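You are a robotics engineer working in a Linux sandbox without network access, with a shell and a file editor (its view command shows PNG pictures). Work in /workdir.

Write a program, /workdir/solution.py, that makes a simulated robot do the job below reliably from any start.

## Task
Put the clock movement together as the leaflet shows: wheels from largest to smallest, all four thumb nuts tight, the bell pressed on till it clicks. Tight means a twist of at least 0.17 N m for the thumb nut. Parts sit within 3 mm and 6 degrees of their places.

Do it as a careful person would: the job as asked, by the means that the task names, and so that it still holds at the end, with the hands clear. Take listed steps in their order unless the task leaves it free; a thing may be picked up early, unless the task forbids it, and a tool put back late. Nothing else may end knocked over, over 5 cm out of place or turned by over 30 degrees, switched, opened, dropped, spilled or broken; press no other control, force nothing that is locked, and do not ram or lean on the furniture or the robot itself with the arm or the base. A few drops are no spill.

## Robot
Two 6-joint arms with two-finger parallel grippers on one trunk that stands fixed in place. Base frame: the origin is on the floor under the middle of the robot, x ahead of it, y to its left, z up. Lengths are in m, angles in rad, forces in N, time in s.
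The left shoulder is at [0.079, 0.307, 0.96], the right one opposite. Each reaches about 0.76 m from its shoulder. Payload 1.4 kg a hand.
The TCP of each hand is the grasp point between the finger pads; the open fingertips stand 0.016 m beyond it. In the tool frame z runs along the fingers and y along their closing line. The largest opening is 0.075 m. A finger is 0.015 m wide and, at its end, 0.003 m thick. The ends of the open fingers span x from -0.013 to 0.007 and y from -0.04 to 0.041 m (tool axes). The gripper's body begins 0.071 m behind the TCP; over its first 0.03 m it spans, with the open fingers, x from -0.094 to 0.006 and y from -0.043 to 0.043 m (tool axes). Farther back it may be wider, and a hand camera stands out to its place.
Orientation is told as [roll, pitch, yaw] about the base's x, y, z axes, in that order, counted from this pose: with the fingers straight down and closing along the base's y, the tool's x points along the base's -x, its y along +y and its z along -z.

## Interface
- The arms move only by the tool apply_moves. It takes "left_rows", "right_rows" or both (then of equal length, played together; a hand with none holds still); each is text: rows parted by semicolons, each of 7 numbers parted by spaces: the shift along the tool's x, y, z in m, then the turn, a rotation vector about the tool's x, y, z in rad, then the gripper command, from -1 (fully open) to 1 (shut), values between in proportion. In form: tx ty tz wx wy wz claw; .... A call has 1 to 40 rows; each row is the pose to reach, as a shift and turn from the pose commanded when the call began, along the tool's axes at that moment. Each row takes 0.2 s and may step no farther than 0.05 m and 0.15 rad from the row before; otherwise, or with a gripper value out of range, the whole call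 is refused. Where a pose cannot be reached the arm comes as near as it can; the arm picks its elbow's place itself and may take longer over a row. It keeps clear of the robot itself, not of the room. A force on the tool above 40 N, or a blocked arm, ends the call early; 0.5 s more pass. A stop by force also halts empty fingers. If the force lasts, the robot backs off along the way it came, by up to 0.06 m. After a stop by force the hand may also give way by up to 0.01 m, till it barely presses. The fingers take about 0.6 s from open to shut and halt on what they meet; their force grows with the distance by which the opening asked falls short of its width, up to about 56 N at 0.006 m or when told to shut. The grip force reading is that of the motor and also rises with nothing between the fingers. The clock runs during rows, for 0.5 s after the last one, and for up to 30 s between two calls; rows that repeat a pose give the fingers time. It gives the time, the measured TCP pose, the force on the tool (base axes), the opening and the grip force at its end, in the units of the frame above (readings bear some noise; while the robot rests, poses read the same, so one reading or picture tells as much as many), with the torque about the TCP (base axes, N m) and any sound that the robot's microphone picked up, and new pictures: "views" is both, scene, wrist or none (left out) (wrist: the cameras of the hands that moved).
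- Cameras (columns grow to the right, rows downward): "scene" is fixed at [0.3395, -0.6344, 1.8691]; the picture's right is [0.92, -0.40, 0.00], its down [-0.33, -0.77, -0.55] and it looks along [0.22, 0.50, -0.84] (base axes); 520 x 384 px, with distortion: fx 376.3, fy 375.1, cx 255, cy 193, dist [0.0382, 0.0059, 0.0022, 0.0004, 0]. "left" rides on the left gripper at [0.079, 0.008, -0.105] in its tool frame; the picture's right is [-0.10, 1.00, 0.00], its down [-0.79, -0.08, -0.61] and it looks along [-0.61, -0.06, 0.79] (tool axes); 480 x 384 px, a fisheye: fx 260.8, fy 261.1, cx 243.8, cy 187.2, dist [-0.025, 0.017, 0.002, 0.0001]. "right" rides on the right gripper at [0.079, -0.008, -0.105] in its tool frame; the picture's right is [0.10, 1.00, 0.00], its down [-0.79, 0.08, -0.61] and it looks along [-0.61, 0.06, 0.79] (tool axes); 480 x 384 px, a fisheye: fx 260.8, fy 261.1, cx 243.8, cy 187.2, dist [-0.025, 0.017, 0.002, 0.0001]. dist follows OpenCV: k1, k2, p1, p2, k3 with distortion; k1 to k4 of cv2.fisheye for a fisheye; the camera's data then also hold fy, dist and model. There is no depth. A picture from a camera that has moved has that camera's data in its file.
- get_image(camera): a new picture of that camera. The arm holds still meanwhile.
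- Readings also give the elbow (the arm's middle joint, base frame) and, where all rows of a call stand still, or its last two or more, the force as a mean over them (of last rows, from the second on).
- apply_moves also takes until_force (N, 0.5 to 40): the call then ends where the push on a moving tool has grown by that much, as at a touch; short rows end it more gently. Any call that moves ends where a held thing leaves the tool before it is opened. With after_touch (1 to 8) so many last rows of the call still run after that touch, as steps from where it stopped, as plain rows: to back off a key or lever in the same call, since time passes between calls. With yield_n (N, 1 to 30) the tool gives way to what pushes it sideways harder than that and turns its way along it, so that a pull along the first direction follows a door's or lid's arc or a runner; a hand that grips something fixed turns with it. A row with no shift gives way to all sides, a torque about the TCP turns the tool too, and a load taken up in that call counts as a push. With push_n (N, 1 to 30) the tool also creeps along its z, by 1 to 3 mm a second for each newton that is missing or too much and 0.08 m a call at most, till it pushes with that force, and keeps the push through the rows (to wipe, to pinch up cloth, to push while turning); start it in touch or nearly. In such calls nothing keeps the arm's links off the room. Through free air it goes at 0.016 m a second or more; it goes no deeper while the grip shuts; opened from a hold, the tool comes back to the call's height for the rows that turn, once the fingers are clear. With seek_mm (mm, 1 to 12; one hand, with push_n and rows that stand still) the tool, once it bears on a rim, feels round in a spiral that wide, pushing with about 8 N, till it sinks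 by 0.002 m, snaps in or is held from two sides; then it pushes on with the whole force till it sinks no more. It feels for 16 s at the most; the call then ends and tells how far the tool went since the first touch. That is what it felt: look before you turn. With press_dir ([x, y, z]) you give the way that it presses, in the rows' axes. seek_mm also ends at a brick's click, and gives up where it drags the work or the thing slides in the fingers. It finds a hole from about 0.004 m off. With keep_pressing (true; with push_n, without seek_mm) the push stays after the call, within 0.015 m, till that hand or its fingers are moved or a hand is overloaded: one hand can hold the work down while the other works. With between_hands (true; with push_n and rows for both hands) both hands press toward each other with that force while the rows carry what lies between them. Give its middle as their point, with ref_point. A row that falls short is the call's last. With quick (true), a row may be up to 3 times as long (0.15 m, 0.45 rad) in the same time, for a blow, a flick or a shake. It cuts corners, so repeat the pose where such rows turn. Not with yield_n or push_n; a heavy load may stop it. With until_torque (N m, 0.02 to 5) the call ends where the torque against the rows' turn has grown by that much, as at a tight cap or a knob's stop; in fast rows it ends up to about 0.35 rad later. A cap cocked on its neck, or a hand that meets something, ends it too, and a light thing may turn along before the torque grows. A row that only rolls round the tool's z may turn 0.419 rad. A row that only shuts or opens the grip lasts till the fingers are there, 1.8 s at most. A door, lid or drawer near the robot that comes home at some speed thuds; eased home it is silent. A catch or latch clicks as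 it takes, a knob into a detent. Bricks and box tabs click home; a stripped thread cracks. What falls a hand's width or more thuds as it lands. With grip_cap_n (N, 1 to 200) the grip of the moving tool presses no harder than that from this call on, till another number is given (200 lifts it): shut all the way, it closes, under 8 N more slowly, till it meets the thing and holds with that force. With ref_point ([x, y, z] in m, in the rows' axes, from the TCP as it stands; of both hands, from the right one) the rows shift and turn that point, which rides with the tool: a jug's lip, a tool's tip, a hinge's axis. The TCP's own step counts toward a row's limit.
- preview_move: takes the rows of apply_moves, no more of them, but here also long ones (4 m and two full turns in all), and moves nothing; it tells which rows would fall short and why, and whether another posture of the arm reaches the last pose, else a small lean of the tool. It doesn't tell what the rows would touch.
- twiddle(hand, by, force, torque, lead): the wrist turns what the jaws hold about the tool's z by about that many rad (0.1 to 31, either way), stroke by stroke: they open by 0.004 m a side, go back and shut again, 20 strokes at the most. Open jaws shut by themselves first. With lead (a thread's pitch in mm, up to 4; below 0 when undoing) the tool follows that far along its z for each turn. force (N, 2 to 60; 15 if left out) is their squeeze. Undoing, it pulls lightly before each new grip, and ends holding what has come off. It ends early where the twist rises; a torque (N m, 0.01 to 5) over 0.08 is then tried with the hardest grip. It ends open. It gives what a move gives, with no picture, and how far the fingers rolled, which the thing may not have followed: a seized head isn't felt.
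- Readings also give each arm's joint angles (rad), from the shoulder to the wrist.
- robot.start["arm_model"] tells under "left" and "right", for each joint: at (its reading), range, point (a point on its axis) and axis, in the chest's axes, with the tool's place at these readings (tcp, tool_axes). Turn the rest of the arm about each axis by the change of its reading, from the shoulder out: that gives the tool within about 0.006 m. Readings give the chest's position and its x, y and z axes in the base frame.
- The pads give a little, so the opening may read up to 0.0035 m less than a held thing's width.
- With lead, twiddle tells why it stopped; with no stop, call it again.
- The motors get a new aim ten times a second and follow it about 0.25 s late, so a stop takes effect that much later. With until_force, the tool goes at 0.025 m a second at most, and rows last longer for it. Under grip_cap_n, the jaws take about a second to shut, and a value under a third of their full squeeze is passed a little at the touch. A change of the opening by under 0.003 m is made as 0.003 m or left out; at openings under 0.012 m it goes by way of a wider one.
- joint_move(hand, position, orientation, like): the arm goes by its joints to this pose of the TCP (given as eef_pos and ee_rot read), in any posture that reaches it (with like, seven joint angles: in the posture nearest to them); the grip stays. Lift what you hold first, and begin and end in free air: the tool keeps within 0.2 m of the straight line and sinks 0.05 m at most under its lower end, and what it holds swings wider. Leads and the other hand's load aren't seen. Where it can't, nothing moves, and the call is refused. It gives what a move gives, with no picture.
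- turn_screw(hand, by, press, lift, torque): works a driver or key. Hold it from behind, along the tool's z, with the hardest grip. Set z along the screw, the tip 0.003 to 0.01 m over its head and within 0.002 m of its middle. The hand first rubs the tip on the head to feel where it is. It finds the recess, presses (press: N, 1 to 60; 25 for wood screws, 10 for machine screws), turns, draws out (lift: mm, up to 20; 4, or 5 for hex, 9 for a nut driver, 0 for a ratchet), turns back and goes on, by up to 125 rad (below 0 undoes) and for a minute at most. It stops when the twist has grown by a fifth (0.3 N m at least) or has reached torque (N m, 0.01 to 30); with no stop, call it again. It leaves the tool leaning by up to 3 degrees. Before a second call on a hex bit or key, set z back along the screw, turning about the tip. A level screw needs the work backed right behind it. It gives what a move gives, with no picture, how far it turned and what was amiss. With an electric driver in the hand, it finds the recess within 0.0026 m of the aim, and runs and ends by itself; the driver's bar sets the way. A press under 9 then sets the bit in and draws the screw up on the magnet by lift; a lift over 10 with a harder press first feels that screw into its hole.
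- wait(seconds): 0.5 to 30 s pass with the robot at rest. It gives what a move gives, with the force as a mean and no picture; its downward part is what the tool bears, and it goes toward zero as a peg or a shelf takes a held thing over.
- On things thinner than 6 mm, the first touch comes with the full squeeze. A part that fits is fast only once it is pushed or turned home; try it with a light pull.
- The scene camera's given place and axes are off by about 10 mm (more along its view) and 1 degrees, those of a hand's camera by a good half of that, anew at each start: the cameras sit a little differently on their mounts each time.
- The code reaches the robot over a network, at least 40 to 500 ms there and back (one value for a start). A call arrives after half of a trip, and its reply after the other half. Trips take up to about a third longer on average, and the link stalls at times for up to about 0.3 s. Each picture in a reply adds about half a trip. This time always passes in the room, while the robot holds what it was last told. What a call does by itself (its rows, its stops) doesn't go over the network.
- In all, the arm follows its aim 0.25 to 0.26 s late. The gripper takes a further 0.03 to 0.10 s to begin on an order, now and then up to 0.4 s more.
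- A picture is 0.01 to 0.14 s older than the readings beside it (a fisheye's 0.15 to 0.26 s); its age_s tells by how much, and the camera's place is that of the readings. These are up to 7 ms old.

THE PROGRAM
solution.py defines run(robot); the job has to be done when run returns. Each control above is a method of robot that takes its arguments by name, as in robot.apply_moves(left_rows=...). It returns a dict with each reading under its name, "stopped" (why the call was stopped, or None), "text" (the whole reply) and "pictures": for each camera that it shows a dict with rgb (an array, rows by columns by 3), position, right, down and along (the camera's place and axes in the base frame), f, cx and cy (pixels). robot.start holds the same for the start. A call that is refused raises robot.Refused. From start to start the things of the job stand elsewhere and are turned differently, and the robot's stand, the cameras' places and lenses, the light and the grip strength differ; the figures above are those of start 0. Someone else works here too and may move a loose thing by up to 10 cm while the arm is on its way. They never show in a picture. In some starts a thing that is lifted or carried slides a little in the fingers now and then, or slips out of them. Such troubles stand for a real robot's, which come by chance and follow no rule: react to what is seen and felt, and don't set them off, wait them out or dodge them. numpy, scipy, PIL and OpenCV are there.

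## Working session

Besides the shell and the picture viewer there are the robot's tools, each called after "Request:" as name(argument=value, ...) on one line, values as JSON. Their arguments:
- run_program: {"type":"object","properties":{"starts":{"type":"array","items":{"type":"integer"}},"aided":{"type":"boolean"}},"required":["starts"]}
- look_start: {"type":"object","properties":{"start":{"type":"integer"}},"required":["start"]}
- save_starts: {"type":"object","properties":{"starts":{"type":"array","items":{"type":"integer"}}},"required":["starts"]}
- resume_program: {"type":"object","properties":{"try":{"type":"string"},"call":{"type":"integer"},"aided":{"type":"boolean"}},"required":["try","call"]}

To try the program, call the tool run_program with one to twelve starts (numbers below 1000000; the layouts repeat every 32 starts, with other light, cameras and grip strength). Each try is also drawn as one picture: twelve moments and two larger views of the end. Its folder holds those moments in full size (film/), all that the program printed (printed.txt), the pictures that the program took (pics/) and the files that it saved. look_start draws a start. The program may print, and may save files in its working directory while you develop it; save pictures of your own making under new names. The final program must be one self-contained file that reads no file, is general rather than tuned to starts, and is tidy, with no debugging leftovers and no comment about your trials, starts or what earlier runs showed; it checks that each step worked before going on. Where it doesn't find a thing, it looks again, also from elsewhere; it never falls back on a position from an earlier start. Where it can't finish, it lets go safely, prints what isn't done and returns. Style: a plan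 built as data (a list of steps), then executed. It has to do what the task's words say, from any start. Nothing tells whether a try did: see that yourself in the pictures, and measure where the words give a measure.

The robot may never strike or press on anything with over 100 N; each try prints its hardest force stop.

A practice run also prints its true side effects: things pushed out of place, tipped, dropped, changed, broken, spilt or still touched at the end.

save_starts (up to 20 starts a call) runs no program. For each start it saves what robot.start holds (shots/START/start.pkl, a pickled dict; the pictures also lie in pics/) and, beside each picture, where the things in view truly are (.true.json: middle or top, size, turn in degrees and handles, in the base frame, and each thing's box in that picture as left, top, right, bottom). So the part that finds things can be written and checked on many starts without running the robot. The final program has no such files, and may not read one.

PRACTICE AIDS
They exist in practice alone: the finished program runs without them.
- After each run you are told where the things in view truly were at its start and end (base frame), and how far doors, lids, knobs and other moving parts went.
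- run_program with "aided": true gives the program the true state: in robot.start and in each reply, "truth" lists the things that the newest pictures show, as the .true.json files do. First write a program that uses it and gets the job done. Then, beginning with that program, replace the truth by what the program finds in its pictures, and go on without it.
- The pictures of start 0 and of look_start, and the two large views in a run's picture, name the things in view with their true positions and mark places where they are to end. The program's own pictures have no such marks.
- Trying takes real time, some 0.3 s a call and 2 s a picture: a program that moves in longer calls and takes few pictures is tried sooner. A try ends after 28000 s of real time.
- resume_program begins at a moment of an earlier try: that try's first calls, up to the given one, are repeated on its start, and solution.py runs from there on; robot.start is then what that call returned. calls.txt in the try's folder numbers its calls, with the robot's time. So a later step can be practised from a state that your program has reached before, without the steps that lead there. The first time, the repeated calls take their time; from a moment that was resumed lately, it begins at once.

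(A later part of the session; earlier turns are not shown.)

```bash
cd /workdir; cat src/60_bench.py src/65_stance.py
```

```text
# ---------------------------------------------------------------- getting about over the bench, and looking

TRAVEL = 0.93
WIDE_OPEN = 0.075


class Bench(Finder):
    def __init__(self, robot):
        super().__init__()
        self.robot, self.missed = robot, []
        self.left, self.right = self.arms = [Arm(robot, self.belief, side) for side in SHOULDER]

    @staticmethod
    def arm_points(arm, tool, opening):
        """Points on the hand and on the motor that stands out from the wrist."""
        joints = joints_for(arm.side, tool)[0]
        motor = carried(tool, -LINKS[5]) + spin(UP * joints[0]) @ spin((0, joints[1:4].sum(), 0)) @ [-0.036, 0, 0]
        return np.vstack([carried(tool, hand_points(round(opening, 3))), motor + [[0.045, 0, 0], [0.032, 0.032, 0], [0.032, -0.032, 0]]])

    def clearance(self, arm, tool, opening, but=()):
        """How far a hand in this pose keeps from the things, and (with some allowance) from the bench and the chest."""
        points = self.arm_points(arm, tool, opening)
        gaps = [points[:, 2].min() - BENCH + 0.003]
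        for thing in self.things:
            if thing.known and thing not in but and not isinstance(thing.bearer, Arm):
                near = points[points[:, 2] < BENCH + 0.13] if thing is not self.chest else points
                if len(near):
                    gaps.append(thing.shape.distance(carried(inverse(thing.pose), near)).min() - 0.006 * (thing is self.chest))
        return min(gaps)

    def off_the_chest(self, arm, tool):
        """The pose, drawn back so far that the arm and its load pass the knobs."""
        points = self.arm_points(arm, tool, WIDE_OPEN)
        if arm.held:
            points = np.vstack([points, carried(tool @ arm.held.local.value, arm.held.shape.points)])
        depth = carried(inverse(self.chest.pose), points)[:, 0].max() + Drawers.KNOB_LENGTH * MM + 0.02 if self.chest.known else 0
        return shifted(tool, [-max(0, depth), 0, 0])

    def route(self, arm, tool, height=TRAVEL):
        """Aims that go up to a height, across, and down to the pose; the other arm is sent out of the way first."""
        for other in self.arms:
            if other is not arm and not other.parked:
                self.park(other)
        return self.way(arm, tool, height)

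    def way(self, arm, tool, height):
        first, last = (arm.joints_at(arm.raised(end, height)) for end in (arm.aimed, tool))
        across = [arm.raised(arm.pose_at(joints), height) for joints in [first] + arm.sweep(first, last, 0.03)]
        return arm.through([self.off_the_chest(arm, via) for via in across] + [tool], 0.04)

    def park(self, arm):
        side = np.sign(SHOULDER[arm.side][1])
        arm.move(self.way(arm, hand_pose((0.25, 0.45 * side, 0.98), 0.6 * side, 0.1), TRAVEL + 0.02))
        arm.parked = True

    def vantage(self, arm, spot, height, turn):
        """The most upright pose at this height from which the hand's camera has a clear view of the spot."""
        for tilt in np.arange(4, 46, 2) * DEG:
            tool = hand_pose(UP * height, arm.heading_to(spot) + turn, tilt)
            camera = tool @ arm.mount.value
            sight = camera[:3, :3] @ [0, -0.25, 1]
            tool = shifted(tool, spot - camera[:3, 3] - sight * (spot[2] - camera[2, 3]) / sight[2])
            if arm.room(tool) > 0.08 and np.allclose(self.off_the_chest(arm, tool), tool):
                return tool
        return None

    def glance(self, arm):
        if arm.side not in arm.reply.get('pictures', {}):
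            arm.reply['pictures'] = self.robot.get_image(camera=arm.side)['pictures']
        return Look(arm, self.things)

    def view(self, arm, spot, height=TRAVEL, turn=0.0):
        """Goes to look at the spot; gives the picture in a list, which is empty where there is no vantage."""
        tool = self.vantage(arm, spot, height, turn)
        if tool is None:
            return []
        if not arm.held:
            arm.set_opening(WIDE_OPEN)
        aims = self.route(arm, tool, min(height, TRAVEL))
        arm.move(aims + aims[-1:] * 2, True)
        return [self.glance(arm)]

    def calibrate(self):
        """Sets each arm's aim and finds its camera's place on the hand."""
        for arm in self.arms:
            arm.sync()
            if not any(arm.fit_mount(self.robot.get_image(camera=arm.side)['pictures'][arm.side]) for _ in range(3)):
                print(f'The {arm.side} fingers are hard to make out; going by the given place of that camera.')

    def survey_chest(self):
        looks = []
        for heading in (0.25, 0.0, 0.5):
            for arm in self.arms:
                way = -heading * np.sign(SHOULDER[arm.side][1])
                place = SHOULDER[arm.side] + [0.25 * math.cos(way), 0.25 * math.sin(way), 0.02]
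                aims = self.way(arm, hand_pose(place, way, 25 * DEG), TRAVEL)
                arm.move(aims + aims[-1:] * 2, True)
                looks.append(self.glance(arm))
            if self.find_chest(looks):
                return looks
        raise Trouble('the chest of drawers was not found')

    def sweep_views(self, turn):
        """Pictures of the whole bench, each taken by the nearer hand."""
        looks = []
        for arm, ys in ((self.left, np.arange(0.4, -0.01, -0.1)), (self.right, np.arange(0.05, -0.56, -0.1))):
            for k, y in enumerate(ys):
                depth = (0.1, 0.22)[(k + (turn != 0)) % 2]
                looks += self.view(arm, np.array([self.chest.place[0] - depth, y, BENCH]), TRAVEL, turn)
        return looks

    def search(self, wanted, looks):
        """Adds pictures of the whole bench, from one side after another, till these things are found."""
        for turn in (0, 0.4, -0.4):
            looks = looks + self.sweep_views(turn)
            self.take_stock(looks)
            if all(thing.known for thing in wanted):
                return
        raise Trouble('not found: ' + ', '.join(thing.name for thing in wanted if not thing.known))

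    def survey(self):
        self.calibrate()
        self.search([thing for thing in self.things if thing is not self.rest], self.survey_chest())

    def look_for(self, thing):
        """Looks round about the place where the thing was and, if that fails, everywhere."""
        spot = thing.place * [1, 1, 0] + UP * BENCH
        arms = sorted(self.arms, key=lambda arm: arm.distance_to(spot) + 0.2 * bool(arm.held))
        looks = []
        for arm in arms:
            if not looks:
                for turn, across in ((0, 0), (0.4, 0.06), (-0.4, -0.06)):
                    looks += self.view(arm, spot + [0, across, 0], TRAVEL, turn)
        self.take_stock(looks)
        if thing.bearer is self.plate and self.plate.known and not thing.fast and self.evidence(thing, looks) < 0:
            thing.lose()
            self.take_stock(looks)
        if not thing.known:
            self.search([thing], looks)


# ---------------------------------------------------------------- choosing how to take a thing

@dataclass(eq=False)
class Fitting:
    """A thing, its seat on the back plate, and how far the pin that it goes over stands above that seat."""
    thing: Thing
    seat: np.ndarray
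    top: float

    @property
    def care(self):
        """How much an upright hand matters: a short thing in a tilted hand is hard to judge."""
        return 2.5 if self.thing.shape is NUT else 1.0


@dataclass
class Stance:
    """The hand's tilt, and its headings where it takes a thing and where it gives it up."""
    cost: float = math.inf
    arm: Arm = None
    tilt: float = 0.0
    take: float = 0.0
    give: float = 0.0


TILTS = np.arange(8, 51, 3) * DEG
TURNS = np.arange(-90, 91, 10) * DEG
WIDER_TO_TAKE, WIDER_TO_LEAVE = 0.02, 0.009
RELAY_COST = 3.0
BENCH_DEPTH = 0.35


def tilt_cost(tilt):
    return 0.15 * tilt / DEG + 0.02 * np.maximum(0, tilt / DEG - 25) ** 2


def cheapest(stances):
    return min([Stance(), *stances], key=lambda stance: stance.cost)


class Chooser(Bench):
    def awkwardness(self, arm, thing, place, heading, tilt, wider, rise):
        """How crowded and how twisted a pinch of the thing at this place is; infinite where it can't be done."""
        tool = pinching(place + UP * thing.pinch, heading, tilt)
        if min(arm.room(tool), arm.room(shifted(tool, UP * rise))) < 0.07:
            return math.inf
        gap = self.clearance(arm, tool, thing.width + wider, [thing]) / MM
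        return math.inf if gap < 1 else max(0, 7 - gap) + 1.5 * abs(wrapped(heading - arm.heading_to(place)))

    def giving(self, arm, thing, goal, top, tilt, headings=None):
        headings = arm.heading_to(goal[:3, 3]) + TURNS if headings is None else headings
        return min((self.awkwardness(arm, thing, goal[:3, 3], heading, tilt, WIDER_TO_LEAVE, top + 0.016), heading)
                   for heading in headings)

    def stance(self, arm, thing, start, goal, top, care=1.0):
        """The best way for this arm to carry the thing from one pose to another; the hand's tilt can't change on the way."""
        found = []
        for tilt in TILTS:
            if tilt_cost(tilt) * care > cheapest(found).cost:
                break
            takes = sorted((self.awkwardness(arm, thing, start[:3, 3], heading, tilt, WIDER_TO_TAKE, 0.036), heading)
                           for heading in arm.heading_to(start[:3, 3]) + TURNS)
            for cost, take in takes[:1] if thing.shape.round else takes:
                if cost < math.inf:
                    bearing, turn = arm.heading_to(goal[:3, 3]), yaw_of(goal) - yaw_of(start)
                    headings = None if thing.shape.round else [bearing + wrapped(take + turn - bearing, math.pi)]
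                    more, give = self.giving(arm, thing, goal, top, tilt, headings)
                    found.append(Stance(cost + more + tilt_cost(tilt) * care, arm, tilt, take, give))
        return cheapest(found)

    def free_room(self, points, but, overhang=0.0):
        """How far these spots on the bench lie from the things, from the chest's knobs and from the bench's front edge."""
        depth = -carried(inverse(self.chest.pose), points)[..., 0]
        gaps = [BENCH_DEPTH + overhang - depth, depth - Drawers.KNOB_LENGTH * MM]
        for thing in self.things:
            if thing.known and thing.bearer is None and thing not in (self.chest, *but):
                local = carried(inverse(upright(*thing.place, yaw_of(thing.pose))), points)
                gaps += [solid.beside(local) for solid in thing.shape.solids]
        return np.min(gaps, 0)

    def free_poses(self, thing):
        """Poses in which the thing can be stood on the bench."""
        ys = [other.place[1] for other in self.things if other.known and other is not self.chest]
        yaws = [0.0] if thing.shape.round else np.arange(0, 180, 22.5) * DEG
        poses = [upright(x, y, BENCH, yaw) for x in self.chest.place[0] - np.arange(0.1, BENCH_DEPTH, 0.015)
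                 for y in np.arange(min(ys), max(ys), 0.015) for yaw in yaws]
        gaps = self.free_room(np.array([carried(at, thing.shape.points[::3]) for at in poses]), [thing]).min(1)
        return [(at, gap) for at, gap in zip(poses, gaps) if gap > 0.014]

    def relay(self, thing, goal, top, care):
        """The best way over a stop on the bench, where the thing is taken anew with another tilt or by the other hand."""
        best, free = (math.inf, None, None), self.free_poses(thing)
        for first in self.arms:
            for second in self.arms:
                def promise(option):
                    place = option[0][:3, 3]
                    return (max(first.distance_to(place), first.distance_to(thing.place))
                            + 2 * max(second.distance_to(place), second.distance_to(goal[:3, 3]) - 0.03) - min(option[1], 0.04))

                for stop, _ in sorted(free, key=promise)[:9:2]:
                    there = self.stance(first, thing, thing.pose, stop, 0, 0.25)
                    if there.cost + RELAY_COST < best[0]:
                        cost = there.cost + RELAY_COST + self.stance(second, thing, stop, goal, top, care).cost
                        best = min(best, (cost, there, stop), key=lambda option: option[0])
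        return best
```

```bash
cd /workdir; cat src/70_handle.py
```

```text
# ---------------------------------------------------------------- picking up, and putting over a pin

FEELING_ROUND = np.array([(0, 0), (0, 0), (-1.8, 0), (1.8, 0), (0, 1.5), (0, -1.5), (-3.5, 0), (3.5, 0)]) * MM
SOUNDING = np.array([0, 4]) * MM


class Handler(Chooser):
    def look(self, arm, target=None, doubt=None, anew=False):
        """Updates what is known from a picture of this hand: the large things first, for they tell best how the hand stands."""
        look = self.glance(arm)
        for thing in sorted(self.things, key=lambda thing: (thing.shape.round, thing is not target, -look.shown(thing))):
            if thing is arm.held:
                look.see_held(thing, anew)
            elif thing is target and doubt is not None:
                look.see(thing, doubt)
            elif thing is not self.chest and not isinstance(thing.bearer, Arm):
                look.see(thing, None if thing.shape.round or thing.bearer else thing.doubt(6, 0.1, 0.1, 3))
        return look

    def watch(self, arm, thing, within):
        """Looks, and makes sure that the thing is still there, within so many mm."""
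        for doubt in within, 2 * within:
            look = self.look(arm, thing, thing.doubt(doubt, 0.2, 0.1, doubt / 2))
            if look.saw(thing) or thing not in look.fits or thing.fast and look.saw(self.plate):
                return
            arm.pause(1, True)
        if look.fits[thing].score > thing.shape.needs - 0.12:
            return
        self.missed.append(thing)
        raise Trouble(f'the {thing.name} is not where it was')

    def study(self, arm):
        """Views of the back plate from three sides tell how this arm's readings are off."""
        for turn in () if arm.studied else (0.6, -0.6, 0):
            if self.view(arm, self.plate.place + UP * 0.04, TRAVEL + 0.02, turn):
                self.look(arm, self.plate)
        arm.studied = True

    def approach(self, arm, thing, tool):
        """Goes to the travelling height over the pose, and looks whether it is safe to go down."""
        aims = self.route(arm, arm.raised(tool, TRAVEL))
        arm.move(aims + aims[-1:] * 2, True)
        self.watch(arm, thing, 6)

    def straddle(self, arm, thing, spot, heading, tilt, heights):
        """Brings the open fingertips down round a spot of the thing."""
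        self.approach(arm, thing, pinching(carried(thing.pose, spot) + UP * heights[0], heading, tilt))
        for up in heights:
            arm.settle(arm.line(pinching(carried(thing.pose, spot) + UP * up, heading, tilt)))
            self.watch(arm, thing, 3)
        self.centre(arm, thing, spot, heading, tilt)

    def centre(self, arm, thing, spot, heading, tilt, aims=None):
        """Brings the fingertips closely round the spot, first by these aims if any are given."""
        for _ in range(4):
            arm.settle(aims or arm.line(pinching(carried(thing.pose, spot), heading, tilt)))
            self.watch(arm, thing, 2)
            aims, miss = None, arm.pinch - carried(thing.pose, spot)
            if np.linalg.norm(miss[:2]) < (2.3 if thing.fast else 1.6) * MM and abs(miss[2]) < 2 * MM:
                return
        if np.linalg.norm(miss) > 4 * MM:
            raise Trouble(f'the fingers did not get round the {thing.name}')

    @staticmethod
    def take_over(arm, thing):
        """From now on the hand bears the thing, which the pads have squared up between them."""
        local = inverse(arm.pose) @ thing.pose
        axis = unit(local[:3, 2] * [1, 0, 1])
        across = unit(local[:3, 0] - axis * (local[:3, 0] @ axis))
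        foot = carried(local, UP * thing.pinch) * [1, 0, 1] - axis * thing.pinch
        thing.put(arm, pose(foot, np.c_[across, np.cross(axis, across), axis]), thing.doubt(0.5, 0.5, 0.7, 1))
        arm.held = thing

    def pick(self, thing, stance):
        arm = stance.arm
        self.study(arm)
        arm.set_opening(thing.width + WIDER_TO_TAKE)
        self.straddle(arm, thing, UP * thing.pinch, stance.take, stance.tilt, (0.035, 0.016 - thing.pinch / 4))
        arm.shut(True)
        if abs(arm.opening + 0.0015 - thing.width) > 0.003:
            raise Trouble(f'the fingers did not close on the {thing.name} as they should')
        self.take_over(arm, thing)
        self.look(arm, anew=True)
        arm.lift(0.036)
        arm.lift(0.014, True)
        self.check_hold(arm)
        self.look(arm, anew=True)

    @staticmethod
    def check_hold(arm):
        if arm.opening < arm.held.width / 2:
            raise Trouble(f'the {arm.held.name} has slipped out of the fingers')

    @staticmethod
    def holding(arm, goal, heading):
        """The tool pose that has the held thing at the goal: upright, or leaning a little to spare the arm a full stretch."""
        local = arm.held.local.value
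        tool = hand_pose((0, 0, 0), heading, math.atan2(-local[0, 2], -local[2, 2]))
        tool = pose(axes=spin(np.cross((tool @ local)[:3, 2], UP))) @ tool
        if not arm.held.shape.round:
            tool = upright(0, 0, 0, wrapped(yaw_of(goal) - yaw_of(tool @ local), math.pi)) @ tool
        for lean in range(4):
            leaning = pose(axes=spin(-tool[:3, 1] * lean * DEG)) @ tool
            placed = shifted(leaning, goal[:3, 3] - (leaning @ local)[:3, 3])
            if arm.joints_at(placed)[2] > 0.6:
                break
        return placed

    @staticmethod
    def nodded(arm, joints, level):
        """The joint angles after a nod that takes the held thing's foot to this level."""
        for _ in range(3):
            foot = (arm.pose_at(joints) @ arm.held.local.value)[:3, 3]
            joints = joints + np.eye(6)[1] * (foot[2] - level) / (arm.distance_to(foot) - LINKS[0, 0])
        return joints

    def miss(self, arm, joints, goal):
        """By how much a nod from these joint angles would miss the goal: along x and y, and by the turn at the corners."""
        at = arm.pose_at(self.nodded(arm, joints, goal[2, 3])) @ arm.held.local.value
        turn = 0 if arm.held.shape.round else wrapped(yaw_of(at) - yaw_of(goal), math.pi)
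        return np.r_[at[:2, 3] - goal[:2, 3], turn * np.hypot(*STUDS[0]) * MM]

    def hover(self, arm, goal, heading, height):
        return arm.pose_at(self.nodded(arm, arm.joints_at(self.holding(arm, goal, heading)), goal[2, 3] + height))

    def take_aim(self, arm, goal, heading):
        """Holds the thing over a goal (a function, as each picture tells more of it) so that a nod will take it there."""
        for _ in range(4):
            arm.settle(arm.line(self.hover(arm, goal(), heading, 0.01)))
            self.watch(arm, self.plate, 3)
            if np.linalg.norm(self.miss(arm, arm.joints, goal())) < 3 * MM and arm.held.place[2] > goal()[2, 3] + 4 * MM:
                break
        for _ in range(3):
            if np.linalg.norm(self.miss(arm, arm.joints, goal())) < 0.7 * MM:
                break
            for _ in range(4):
                miss = self.miss(arm, arm.joints, goal())
                if np.linalg.norm(miss) < 0.5 * MM:
                    break
                slopes = np.array([self.miss(arm, arm.joints + step, goal()) - miss for step in np.eye(6)[3:] * 1e-3]).T / 1e-3
                damping = np.diag([1e-5, 1e-5, 1e-2 if arm.held.shape.round else 1e-5])
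                arm.trim(np.r_[0, 0, 0, -np.linalg.solve(slopes.T @ slopes + damping, slopes.T @ miss).clip(-0.06, 0.06)])
            self.watch(arm, self.plate, 2)

    def sink(self, arm, level, depth):
        """Nods down to a level and on, till the held thing is so deep below it or bears on something; tells whether it bears."""
        free, still = arm.force[2], 0
        arm.nod(self.nodded(arm, arm.joints, level - MM)[1] - arm.joints[1] + 0.008)
        for _ in range(10):
            height = arm.held.place[2]
            if height < level - depth or still >= 3 or arm.force[2] - free > 6:
                break
            arm.nod(0.006)
            still = still + 1 if arm.held.place[2] > height - 0.7 * MM else 0
        return arm.held.place[2] >= level - depth

    def off_seat(self, fitting):
        """Where the thing's foot is, counted from its seat."""
        return carried(inverse(self.plate.pose @ fitting.seat), fitting.thing.place)

    def bear_at(self, arm, fitting, height):
        """The held thing bears at this height over its seat. That tells what pictures tell least: how far from the camera it is."""
        thing = fitting.thing
        sight = unit(thing.place - arm.camera[:3, 3])
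        way = 17 * sight * sight[2] + UP
        wrong = np.clip(height - self.off_seat(fitting)[2], -3.5 * MM, 3.5 * MM)
        thing.local.value = shifted(thing.local.value, arm.pose[:3, :3].T @ way * wrong / way[2])

    def put_over(self, arm, fitting, heading):
        """Gets the held thing's hole over the top of its pin; where it bears on the pin, tries a little to the side.
        A nut is first made to bear beside its hole."""
        def goal():
            return shifted(self.plate.pose @ fitting.seat, spin(UP * heading) @ [*aside, fitting.top])

        aside, depth = FEELING_ROUND[0], min(fitting.top - 0.5 * MM, 8 * MM)
        self.approach(arm, self.plate, self.hover(arm, goal(), heading, 0.018))
        self.check_hold(arm)
        arm.settle(arm.line(self.hover(arm, goal(), heading, 0.018)))
        self.watch(arm, self.plate, 3)
        for aside in [SOUNDING] * (fitting.thing.shape is NUT) + list(FEELING_ROUND):
            self.take_aim(arm, goal, heading)
            above = arm.aim - np.eye(6)[1] * 0.015
            bears = self.sink(arm, goal()[2, 3], depth + 2 * MM * (aside is SOUNDING))
            self.look(arm, self.plate)
            self.check_hold(arm)
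            off = self.off_seat(fitting)
            if off[2] < fitting.top - 0.62 * depth and np.linalg.norm(off[:2]) < 5 * MM and aside is not SOUNDING:
                return
            if bears and fitting.thing.shape.round:
                self.bear_at(arm, fitting, fitting.top)
            arm.move(arm.sweep(arm.aim, above))
        raise Trouble(f'the {fitting.thing.name} did not go over its pin')

    def lower(self, arm, fitting, heading):
        """Slides the held thing down its pin."""
        for beyond in 0.004, 0.008, 0.012, 0.016:
            aims = arm.line(self.holding(arm, shifted(self.plate.pose @ fitting.seat, -UP * beyond), heading), 0.004)
            arm.move(aims + aims[-1:])
            if self.off_seat(fitting)[2] < 1.5 * MM:
                break
        self.look(arm, self.plate)
        self.check_hold(arm)
        if self.off_seat(fitting)[2] > 6 * MM:
            raise Trouble(f'the {fitting.thing.name} is stuck on its pin')
        if fitting.thing.shape is NUT:
            self.bear_at(arm, fitting, 0)
            if np.linalg.norm(self.off_seat(fitting)[:2]) > 5 * MM:
                raise Trouble('the thumb nut is beside its stud')

    def hand_over(self, arm, seat):
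        """From now on the back plate bears the held thing."""
        thing, arm.held = arm.held, None
        turn = 0 if thing.shape.round else round((yaw_of(thing.pose) - yaw_of(self.plate.pose)) / math.pi) * math.pi
        thing.put(self.plate, seat @ upright(0, 0, 0, turn), thing.doubt(0.4, 0.7, 0.5, 0.5))
        self.belief.loosen(self.plate.local, spread(0.5, 0, 0, 0.3))

    @staticmethod
    def withdraw(arm, opening):
        arm.relax()
        arm.open(opening)
        arm.sag = np.zeros(6)
        arm.lift(0.055, True)

    def set_down(self, arm, goal, heading):
        thing = arm.held
        arm.move(self.route(arm, arm.raised(self.hover(arm, goal, heading, 0.02), TRAVEL)))
        for height in 0.025, 0.01:
            arm.settle(arm.line(self.hover(arm, goal, heading, height)))
            self.look(arm)
        self.sink(arm, BENCH, 0.015)
        arm.held = None
        thing.put(None, upright(*thing.place[:2], BENCH, yaw_of(thing.pose)), thing.doubt(2, 0.3, 0.1, 2))
        self.withdraw(arm, thing.width + WIDER_TO_LEAVE)
        self.look(arm, thing, thing.doubt(4, 0.1, 0.1, 3))

    def put_away(self, arm):
        """Stands the held thing on the nearest free spot of the bench."""
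        thing, local = arm.held, arm.held.local.value
        for goal, _ in sorted(self.free_poses(thing), key=lambda option: np.linalg.norm(option[0][:2, 3] - thing.place[:2]) - 2 * min(option[1], 0.04))[:200]:
            cost, heading = self.giving(arm, thing, goal, 0, math.atan2(-local[0, 2], -local[2, 2]), self.headings_for(arm, goal))
            if cost < math.inf:
                return self.set_down(arm, goal, heading)
        raise Trouble(f'there is no free spot for the {thing.name}')

    def headings_for(self, arm, goal):
        """The headings at which the hand may hold its load at the goal; None for all."""
        if arm.held.shape.round:
            return None
        bearing = arm.heading_to(goal[:3, 3])
        return [bearing + wrapped(arm.heading + yaw_of(goal) - yaw_of(arm.held.pose) - bearing, math.pi)]

    def fetch(self, fitting):
        """Gets the thing into a hand that can take it to its seat; gives that arm and its heading there."""
        thing, goal = fitting.thing, self.plate.pose @ fitting.seat
        if isinstance(thing.bearer, Arm):
            arm, local = thing.bearer, thing.local.value
            cost, heading = self.giving(arm, thing, goal, fitting.top, math.atan2(-local[0, 2], -local[2, 2]), self.headings_for(arm, goal))
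            if cost < math.inf:
                return arm, heading
            self.put_away(arm)

        def direct():
            return cheapest(self.stance(arm, thing, thing.pose, goal, fitting.top, fitting.care) for arm in self.arms)

        stance = direct()
        if stance.cost > 2 * RELAY_COST:
            cost, there, stop = self.relay(thing, goal, fitting.top, fitting.care)
            if cost < stance.cost:
                self.pick(thing, there)
                self.set_down(there.arm, stop, there.give)
                stance = direct()
        if stance.arm is None:
            raise Trouble(f'no hand can take the {thing.name} to its place')
        self.pick(thing, stance)
        return stance.arm, stance.give
```

```bash
cd /workdir; cat src/75_slide.py src/78_assemble.py src/80_plan.py
```

```text
# ---------------------------------------------------------------- sliding the back plate within reach

STRIDE = 0.014
STUD_PINCH, STUD_OPENING = 0.046, 0.022
GYRATION = 0.055
BASE = oblong(84, 62, 0, ANY)[0].points[::2] * MM


def laid_out(states, points):
    """Where these points of the back plate lie for each state (x, y, yaw), as complex numbers."""
    return (states[:, 0] + 1j * states[:, 1])[:, None] + np.exp(1j * states[:, 2:]) * (np.asarray(points)[:, :2] @ [1, 1j])


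def trailed(states, spot, pull):
    """The states after a pull at a spot, about which the plate is free to swing."""
    lever = spot - (states[:, 0] + 1j * states[:, 1])
    turn = (lever.conj() * pull).imag / (GYRATION ** 2 + abs(lever) ** 2)
    middle = spot + pull - lever * np.exp(1j * turn)
    return np.c_[middle.real, middle.imag, states[:, 2] + turn]


def reach_cost(distance):
    """About what the tilt costs that a hand needs at this distance from its shoulder."""
    return tilt_cost(np.interp(distance, (0.49, 0.545, 0.585, 0.62, 0.65, 0.9), (8, 20, 30, 40, 50, 150)) * DEG)


class Slider(Handler):
    def plate_state(self):
        return np.array([[*self.plate.place[:2], yaw_of(self.plate.pose)]])

    def strain(self, states, fittings):
        """How hard the work would be with the back plate in each of these states."""
        seats, total = laid_out(states, [fitting.seat[:3, 3] for fitting in fittings]), 0
        for fitting, seat in zip(fittings, seats.T):
            turned, ways = fitting.thing.shape is NUT, []
            for arm in self.arms:
                there = reach_cost(abs(seat - complex(*SHOULDER[arm.side][:2])) + 0.02 * turned)
                ways.append(there * (1 + turned) + (reach_cost(arm.distance_to(fitting.thing.place)) - there).clip(0, 1.5 * RELAY_COST))
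            total = total + np.minimum(*ways)
            if fitting.thing.shape in (NUT, BELL):
                gap = abs(laid_out(states, BASE) - complex(*fitting.thing.place[:2])).min(1)
                total = total + 400 * (0.036 - gap).clip(0)
        return total

    def plan_slide(self, fittings, price):
        """A beam search over short pulls at the studs, behind which the plate trails. The price is that of starting at each stud.
        Gives the first pulls, as long as they are at one stud: that stud and the spots to which it goes."""
        corner = np.array([self.chest.place[0] - 0.5, -0.7, 0])
        grid = np.dstack([*np.meshgrid(np.arange(200), np.arange(460), indexing='ij'), np.zeros((200, 460))]) * 0.003 + corner
        room, studs = self.free_room(grid, [self.plate], 0.01), np.array(STUDS) * MM

        def gaps(states):
            cells = (laid_out(states, BASE) - complex(*corner[:2])) / 0.003
            return room[cells.real.round().astype(int).clip(0, 199), cells.imag.round().astype(int).clip(0, 459)]

        states = self.plate_state()
        best, margin = (self.strain(states, fittings)[0], ()), np.minimum(0.008, gaps(states)[0] - 0.002)
        costs, paths = np.zeros(1), [()]
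        for _ in range(22):
            parent, stud, veer = (part.ravel() for part in np.meshgrid(range(len(states)), range(4), np.linspace(-1.2, 1.2, 7)))
            spot = laid_out(states, studs)[parent, stud]
            lever = spot - laid_out(states, [(0, 0)])[parent, 0]
            pull = STRIDE * lever / abs(lever) * np.exp(1j * veer)
            last = np.array([path[-1][0] if path else -1 for path in paths])[parent]
            states = trailed(states[parent], spot, pull)
            costs = costs[parent] + 0.12 + np.where(last < 0, np.array(price)[stud], 2.0 * (last != stud))
            within = np.min([abs(spot + pull - complex(*place[:2])) for place in SHOULDER.values()], 0) < 0.615
            totals = np.where(within & (gaps(states) >= margin).all(1), costs + self.strain(states, fittings), math.inf)
            order = np.argsort(totals)[:np.isfinite(totals).sum()]
            cells = np.c_[states / [0.008, 0.008, 0.12], stud][order].round()
            keep = order[np.sort(np.unique(cells, axis=0, return_index=True)[1])][:600]
            if not len(keep):
                break
            paths = [paths[parent[k]] + ((stud[k], spot[k] + pull[k]),) for k in keep]
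            states, costs = states[keep], costs[keep]
            best = min(best, (totals[keep[0]], paths[0]), key=lambda option: option[0])
        self.debug = best  #DEV
        leg = list(takewhile(lambda pull: pull[0] == best[1][0][0], best[1]))
        return (leg[0][0], [np.array([spot.real, spot.imag, BENCH + STUD_PINCH]) for _, spot in leg]) if leg else (None, [])

    def stud_spot(self, stud):
        return np.array([*np.array(STUDS[stud]) * MM, STUD_PINCH])

    def stud_stance(self, stud):
        """How to pinch a stud low down, so that the plate doesn't tip when it is pulled."""
        spot, found = carried(self.plate.pose, self.stud_spot(stud)), []
        for arm in self.arms:
            for tilt in TILTS[3:]:
                for heading in arm.heading_to(spot) + TURNS[5:-5]:
                    tool = pinching(spot, heading, tilt)
                    if min(arm.room(tool), arm.room(shifted(tool, UP * 0.045))) > 0.07:
                        gap = self.clearance(arm, tool, STUD_OPENING) / MM
                        if gap > 3:
                            cost = tilt_cost(tilt) + max(0, 7 - gap) + 1.5 * abs(heading - arm.heading_to(spot))
                            found.append(Stance(cost, arm, tilt, heading))
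        return cheapest(found)

    def pull(self, stance, stud, spots):
        """Pulls the pinched stud from spot to spot, the aim leading by as much as the arm trails. Tells whether it got through."""
        arm = stance.arm
        for spot in spots:
            start = arm.pinch
            for part in 0.5, 1:
                tool = pinching(start + (spot - start) * [part, part, 1], stance.take, stance.tilt)
                if arm.room(tool) < 0.05 or self.clearance(arm, tool, STUD_OPENING, [self.plate]) < 0.002:
                    return False
                arm.move(arm.through([tool], 0.004) + [arm.aim_at(tool)], part == 1)
                arm.sag = arm.sag + 0.6 * (arm.aim - arm.joints - arm.sag)
            was = complex(*carried(self.plate.pose, self.stud_spot(stud))[:2])
            x, y, yaw = trailed(self.plate_state(), was, complex(*(arm.pinch - start)[:2]))[0]
            self.plate.put(None, upright(x, y, BENCH, yaw), spread(2, 0.3, 0.1, 2))
            self.watch(arm, self.plate, 6)
        return True

    def slide_plate(self, fittings):
        """Pulls the back plate by its studs to where the hands work best, if that is worth the while."""
        for price in 6, 2, 2, 2, 3, 4, 5:
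            stances = [self.stud_stance(stud) for stud in range(4)]
            stud, spots = self.plan_slide(fittings, [price + 0.2 * stance.cost for stance in stances])
            if not spots:
                return
            stance, arm = stances[stud], stances[stud].arm
            self.study(arm)
            arm.set_opening(STUD_OPENING)
            self.straddle(arm, self.plate, self.stud_spot(stud), stance.take, stance.tilt, (0.05, 0.025))
            arm.shut()
            if not 0.002 < arm.opening < 0.009:
                raise Trouble('the fingers missed the stud')
            for _ in range(12):
                chosen, spots = self.plan_slide(fittings, [2.5 * (other != stud) for other in range(4)])
                if chosen != stud or not self.pull(stance, stud, spots[:3]):
                    break
            arm.sag = np.zeros(6)
            self.withdraw(arm, STUD_OPENING)
            self.watch(arm, self.plate, 4)
            self.left.studied = self.right.studied = False


# ---------------------------------------------------------------- the steps of the job

PITCH = 1.0 * MM
MOST_TURNS = 9
TIGHT = 0.27
HARDEST_PRESS = 34


def longest_run(flags):
    """The first and the last index of the longest run of true flags."""
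    runs = [[k for k, _ in run] for flag, run in groupby(enumerate(flags), lambda pair: pair[1]) if flag]
    run = max(runs, key=len, default=[0])
    return run[0], run[-1]


class Assembler(Slider):
    def far_ones_first(self, *groups):
        """Gives the first fittings of each group the far studs, to which parts on the near ones would bar the way, and the far parts."""
        def far(place):
            return -min(arm.distance_to(place) for arm in self.arms)

        for group in groups:
            things = sorted((fitting.thing for fitting in group), key=lambda thing: far(thing.place))
            seats = sorted((fitting.seat for fitting in group), key=lambda seat: -(self.plate.pose @ seat)[0, 3])
            for fitting, thing, seat in zip(group, things, seats):
                fitting.thing, fitting.seat = thing, seat

    def seated(self, fitting):
        off = self.off_seat(fitting)
        return fitting.thing.fast or fitting.thing.bearer is self.plate and np.linalg.norm(off[:2]) < 3 * MM and off[2] < 3 * MM

    def mount(self, fitting):
        """Puts a thing over its pin and lets it down on its seat."""
        thing = fitting.thing
        if self.seated(fitting):
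            return
        arm, heading = self.fetch(fitting)
        arm.sounds.clear()
        self.put_over(arm, fitting, heading)
        self.lower(arm, fitting, heading)
        self.hand_over(arm, fitting.seat)
        self.withdraw(arm, thing.width + WIDER_TO_LEAVE)
        if not self.look(arm, thing, thing.doubt(1, 5, 1, 1)).saw(thing) and thing.shape is NUT:
            self.watch(arm, thing, 2)
        if not self.seated(fitting):
            raise Trouble(f'the {thing.name} does not sit on its seat')

    def close_movement(self, fitting):
        """Mounts the front plate. From then on the plates and all between them are looked for as one thing."""
        self.mount(fitting)
        self.plate.shape = MOVEMENT
        self.things[:] = [thing for thing in self.things if thing not in (self.front, *self.wheels, *self.pillars)]

    def turning_stance(self, nut):
        """The tilt and the headings between which a hand can turn the nut, clockwise from take to give."""
        found = []
        for arm in self.arms:
            headings = arm.heading_to(nut.place) + TURNS[2:-2]
            for tilt in TILTS:
                first, last = longest_run([self.awkwardness(arm, nut, nut.place, heading, tilt, WIDER_TO_LEAVE, 0.02) < math.inf
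                                           for heading in headings])
                if last > first + 1:
                    found.append(Stance(tilt_cost(tilt) + 60 / (last - first), arm, tilt, headings[last], headings[first]))
        if not found:
            raise Trouble('no hand can turn the thumb nut')
        return cheapest(found)

    @staticmethod
    def round_nut(stance, nut, heading, up=0.0):
        return pinching(nut.place + UP * (nut.pinch + up), heading, stance.tilt)

    def arc(self, stance, nut, first, last, up=0.0):
        headings = np.linspace(first, last, int(abs(last - first) / 0.11) + 2)[1:]
        return stance.arm.through([self.round_nut(stance, nut, heading, up) for heading in headings])

    def take_nut(self, stance, nut, heading=None):
        """Grips the nut for a stroke: from above, or swinging back with open fingers from this heading."""
        arm = stance.arm
        if heading is None:
            arm.set_opening(nut.width + 0.014)
            self.straddle(arm, nut, UP * nut.pinch, stance.take, stance.tilt, (0.018,))
        else:
            arm.set_opening(nut.width + 0.012)
            back = [arm.aim] * 4 + self.arc(stance, nut, heading, stance.take, 0.002)[:-1] + [arm.aim_at(self.round_nut(stance, nut, stance.take))]
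            self.centre(arm, nut, UP * nut.pinch, stance.take, stance.tilt, back)
        arm.shut()
        if abs(arm.opening + 0.0025 - nut.width) > 0.003:
            raise Trouble('the fingers did not close on the thumb nut as they should')

    def follow_nut(self, nut, angle):
        """Lowers the nut in the mind by what a turn should have done."""
        fall = min(angle / (2 * math.pi) * PITCH, max(0, nut.local.value[2, 3] - FRONT_TOP * MM))
        nut.local.value, nut.screwed = shifted(nut.local.value, -UP * fall), nut.screwed + angle
        self.belief.loosen(nut.local, nut.doubt(0.05, 0.2, 0.01, 0))
        self.belief.loosen(self.plate.local, spread(0.2, 0, 0, 0.1))

    def leave_nut(self, arm, nut):
        arm.open(nut.width + 0.012)
        arm.lift(0.035)
        arm.sync()

    def run_down(self, stance, nut, most, idle):
        """Turns in quick strokes till the twist rises; notes the twist of the idle ones, and gives the angle turned."""
        arm, turned, heading = stance.arm, 0, None
        while turned < most:
            self.take_nut(stance, nut, heading)
            start = arm.heading
            free = arm.send(self.arc(stance, nut, stance.take, stance.give), until_torque=0.15)
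            turned += wrapped(start - arm.heading)
            self.follow_nut(nut, wrapped(start - arm.heading))
            if not free:
                break
            idle.append(arm.twist)
            heading = stance.give
        self.leave_nut(arm, nut)
        return turned

    def tighten(self, stance, nut, idle):
        """Turns in small steps. The nut is tight when a fresh grip comes up to the twist again with next to no turn."""
        arm, heading, firm = stance.arm, None, False
        for _ in range(6):
            self.take_nut(stance, nut, heading)
            start, twists = arm.heading, [0]
            for heading in np.arange(stance.take, stance.give, -0.05)[1:]:
                if not arm.send(arm.through([self.round_nut(stance, nut, heading)]) * 2):
                    break
                twists.append(arm.twist - idle)
                if min(twists[-2:]) > TIGHT - 0.04 and twists[-1] > TIGHT or np.median(twists[-9:]) < 0.04 < start - arm.heading - 0.5:
                    break
            turned = wrapped(start - arm.heading)
            self.follow_nut(nut, turned)
            was_firm, firm = firm, max(twists[-2:]) > TIGHT - 0.04
            if was_firm and firm and turned < 0.35:
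                self.leave_nut(arm, nut)
                return True
            if np.median(twists[-9:]) < 0.04 and not firm:
                break
            if not arm.synced:
                self.leave_nut(arm, nut)
                heading = None
        self.leave_nut(arm, nut)
        return False

    def screw_down(self, fitting):
        nut = fitting.thing
        self.mount(fitting)
        stance, left, idle = self.turning_stance(nut), MOST_TURNS * 2 * math.pi, []
        self.study(stance.arm)
        while left > 0:
            left -= self.run_down(stance, nut, left, idle) + 1
            if self.tighten(stance, nut, float(np.clip(np.median(idle), 0, 0.2)) if idle else 0.08):
                self.watch(stance.arm, nut, 2)
                if nut.screwed < 8 * math.pi and nut.local.value[2, 3] > (FRONT_TOP + 2.5) * MM:
                    raise Trouble('the thumb nut jams above the front plate')
                return
        raise Trouble('the thumb nut does not get tight')

    def press_home(self, fitting):
        """Presses the bell down by its knob, harder and harder, till it clicks."""
        def clicked():
            return any(word in sound for arm in self.arms for sound in arm.sounds for word in ('snap', 'click'))

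        bell = fitting.thing
        self.mount(fitting)
        if clicked():
            return
        stance = cheapest(self.stance(arm, bell, bell.pose, bell.pose, 0.01) for arm in self.arms)
        if stance.arm is None:
            raise Trouble('no hand can press the bell')
        arm = stance.arm
        arm.set_opening(bell.width + WIDER_TO_TAKE)
        self.straddle(arm, bell, UP * bell.pinch, stance.take, stance.tilt, (0.02,))
        arm.shut()
        rest = arm.joints + arm.sag
        for force in range(4, HARDEST_PRESS + 1, 2):
            aims = arm.sweep(arm.aim, rest + arm.bias(-UP * force), 0.01)
            if not arm.send(aims + aims[-1:]) or clicked():
                break
        self.withdraw(arm, bell.width + WIDER_TO_TAKE)
        if not clicked():
            raise Trouble('the bell has not clicked')

    def recover(self):
        """After trouble: frees the hands, takes them up, and looks for what was dropped or missed."""
        for arm in self.arms:
            if arm.held and arm.opening < arm.held.width / 2:
                self.missed.append(arm.held)
                arm.held.lose()
                arm.held = None
            if not arm.parked:
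                arm.aim, arm.sag = (arm.aim, np.zeros(6)) if arm.synced else (arm.joints, np.zeros(6))
                arm.send(arm.sweep(arm.aim, arm.joints, 0.01))
                if not arm.held:
                    arm.set_opening(max(arm.opening + 0.006 * (arm.claw > 0.9), 0.02))
                    arm.send([arm.aim] * 3)
                arm.send(arm.line(arm.raised(arm.pose, TRAVEL), 0.01))
                arm.sync()
        while self.missed:
            self.look_for(self.missed[-1])
            self.missed.pop()

    def stand_clear(self):
        for arm in self.arms:
            if arm.held:
                self.put_away(arm)
            if not arm.parked:
                self.park(arm)


# ---------------------------------------------------------------- the plan

ATTEMPTS = 6


@dataclass
class Step:
    words: str
    action: object
    details: tuple = ()


def fitting(thing, at, seat, top):
    return Fitting(thing, pose(np.array([*at, seat]) * MM), (top - seat) * MM)


def make_plan(job):
    wheels = [fitting(wheel, at, PLATE_TOP, PIN_TOP) for wheel, at in zip(job.wheels, PINS)]
    pillars = [fitting(pillar, at, PLATE_TOP, STUD_TOP) for pillar, at in zip(job.pillars, STUDS)]
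    front = fitting(job.front, (0, 0), FRONT_SEAT, STUD_TOP + 0.5)
    nuts = [fitting(nut, at, THREAD_START, STUD_TOP) for nut, at in zip(job.nuts, STUDS)]
    bell = fitting(job.bell, (0, 0), BELL_SEAT, BELL_SEAT + 10)
    return [
        Step('find the parts', job.survey),
        Step('bring the back plate within reach', job.slide_plate, ([*wheels, *pillars, front, *nuts, bell],)),
        Step('share out the pillars and the nuts', job.far_ones_first, (pillars, nuts)),
        *(Step(f'put the {wheel.thing.name} on its pin', job.mount, (wheel,)) for wheel in wheels),
        *(Step(f'put pillar {k} on its stud', job.mount, (pillar,)) for k, pillar in enumerate(pillars, 1)),
        Step('put the front plate on', job.close_movement, (front,)),
        *(Step(f'screw thumb nut {k} tight', job.screw_down, (nut,)) for k, nut in enumerate(nuts, 1)),
        Step('press the bell on', job.press_home, (bell,)),
        Step('take the hands clear', job.stand_clear),
    ]


def attempt(job, step, tries, troubled=False):
    """Does a step; after trouble it puts things in order and tries again. Tells whether the step worked."""
    for _ in range(tries):
        try:
            if troubled:
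                job.recover()
            step.action(*step.details)
            return True
        except (Trouble, job.robot.Refused) as trouble:
            print(f'Trouble with "{step.words}": {trouble}')
            troubled = True
    return False


def run(robot):
    job = Assembler(robot)
    plan = make_plan(job)
    for done, step in enumerate(plan):
        if not attempt(job, step, ATTEMPTS):
            job.missed.clear()
            attempt(job, plan[-1], 3, True)
            print('Not done: ' + '; '.join(step.words for step in plan[done:-1]))
            return
    print('The clock movement is put together.')
```

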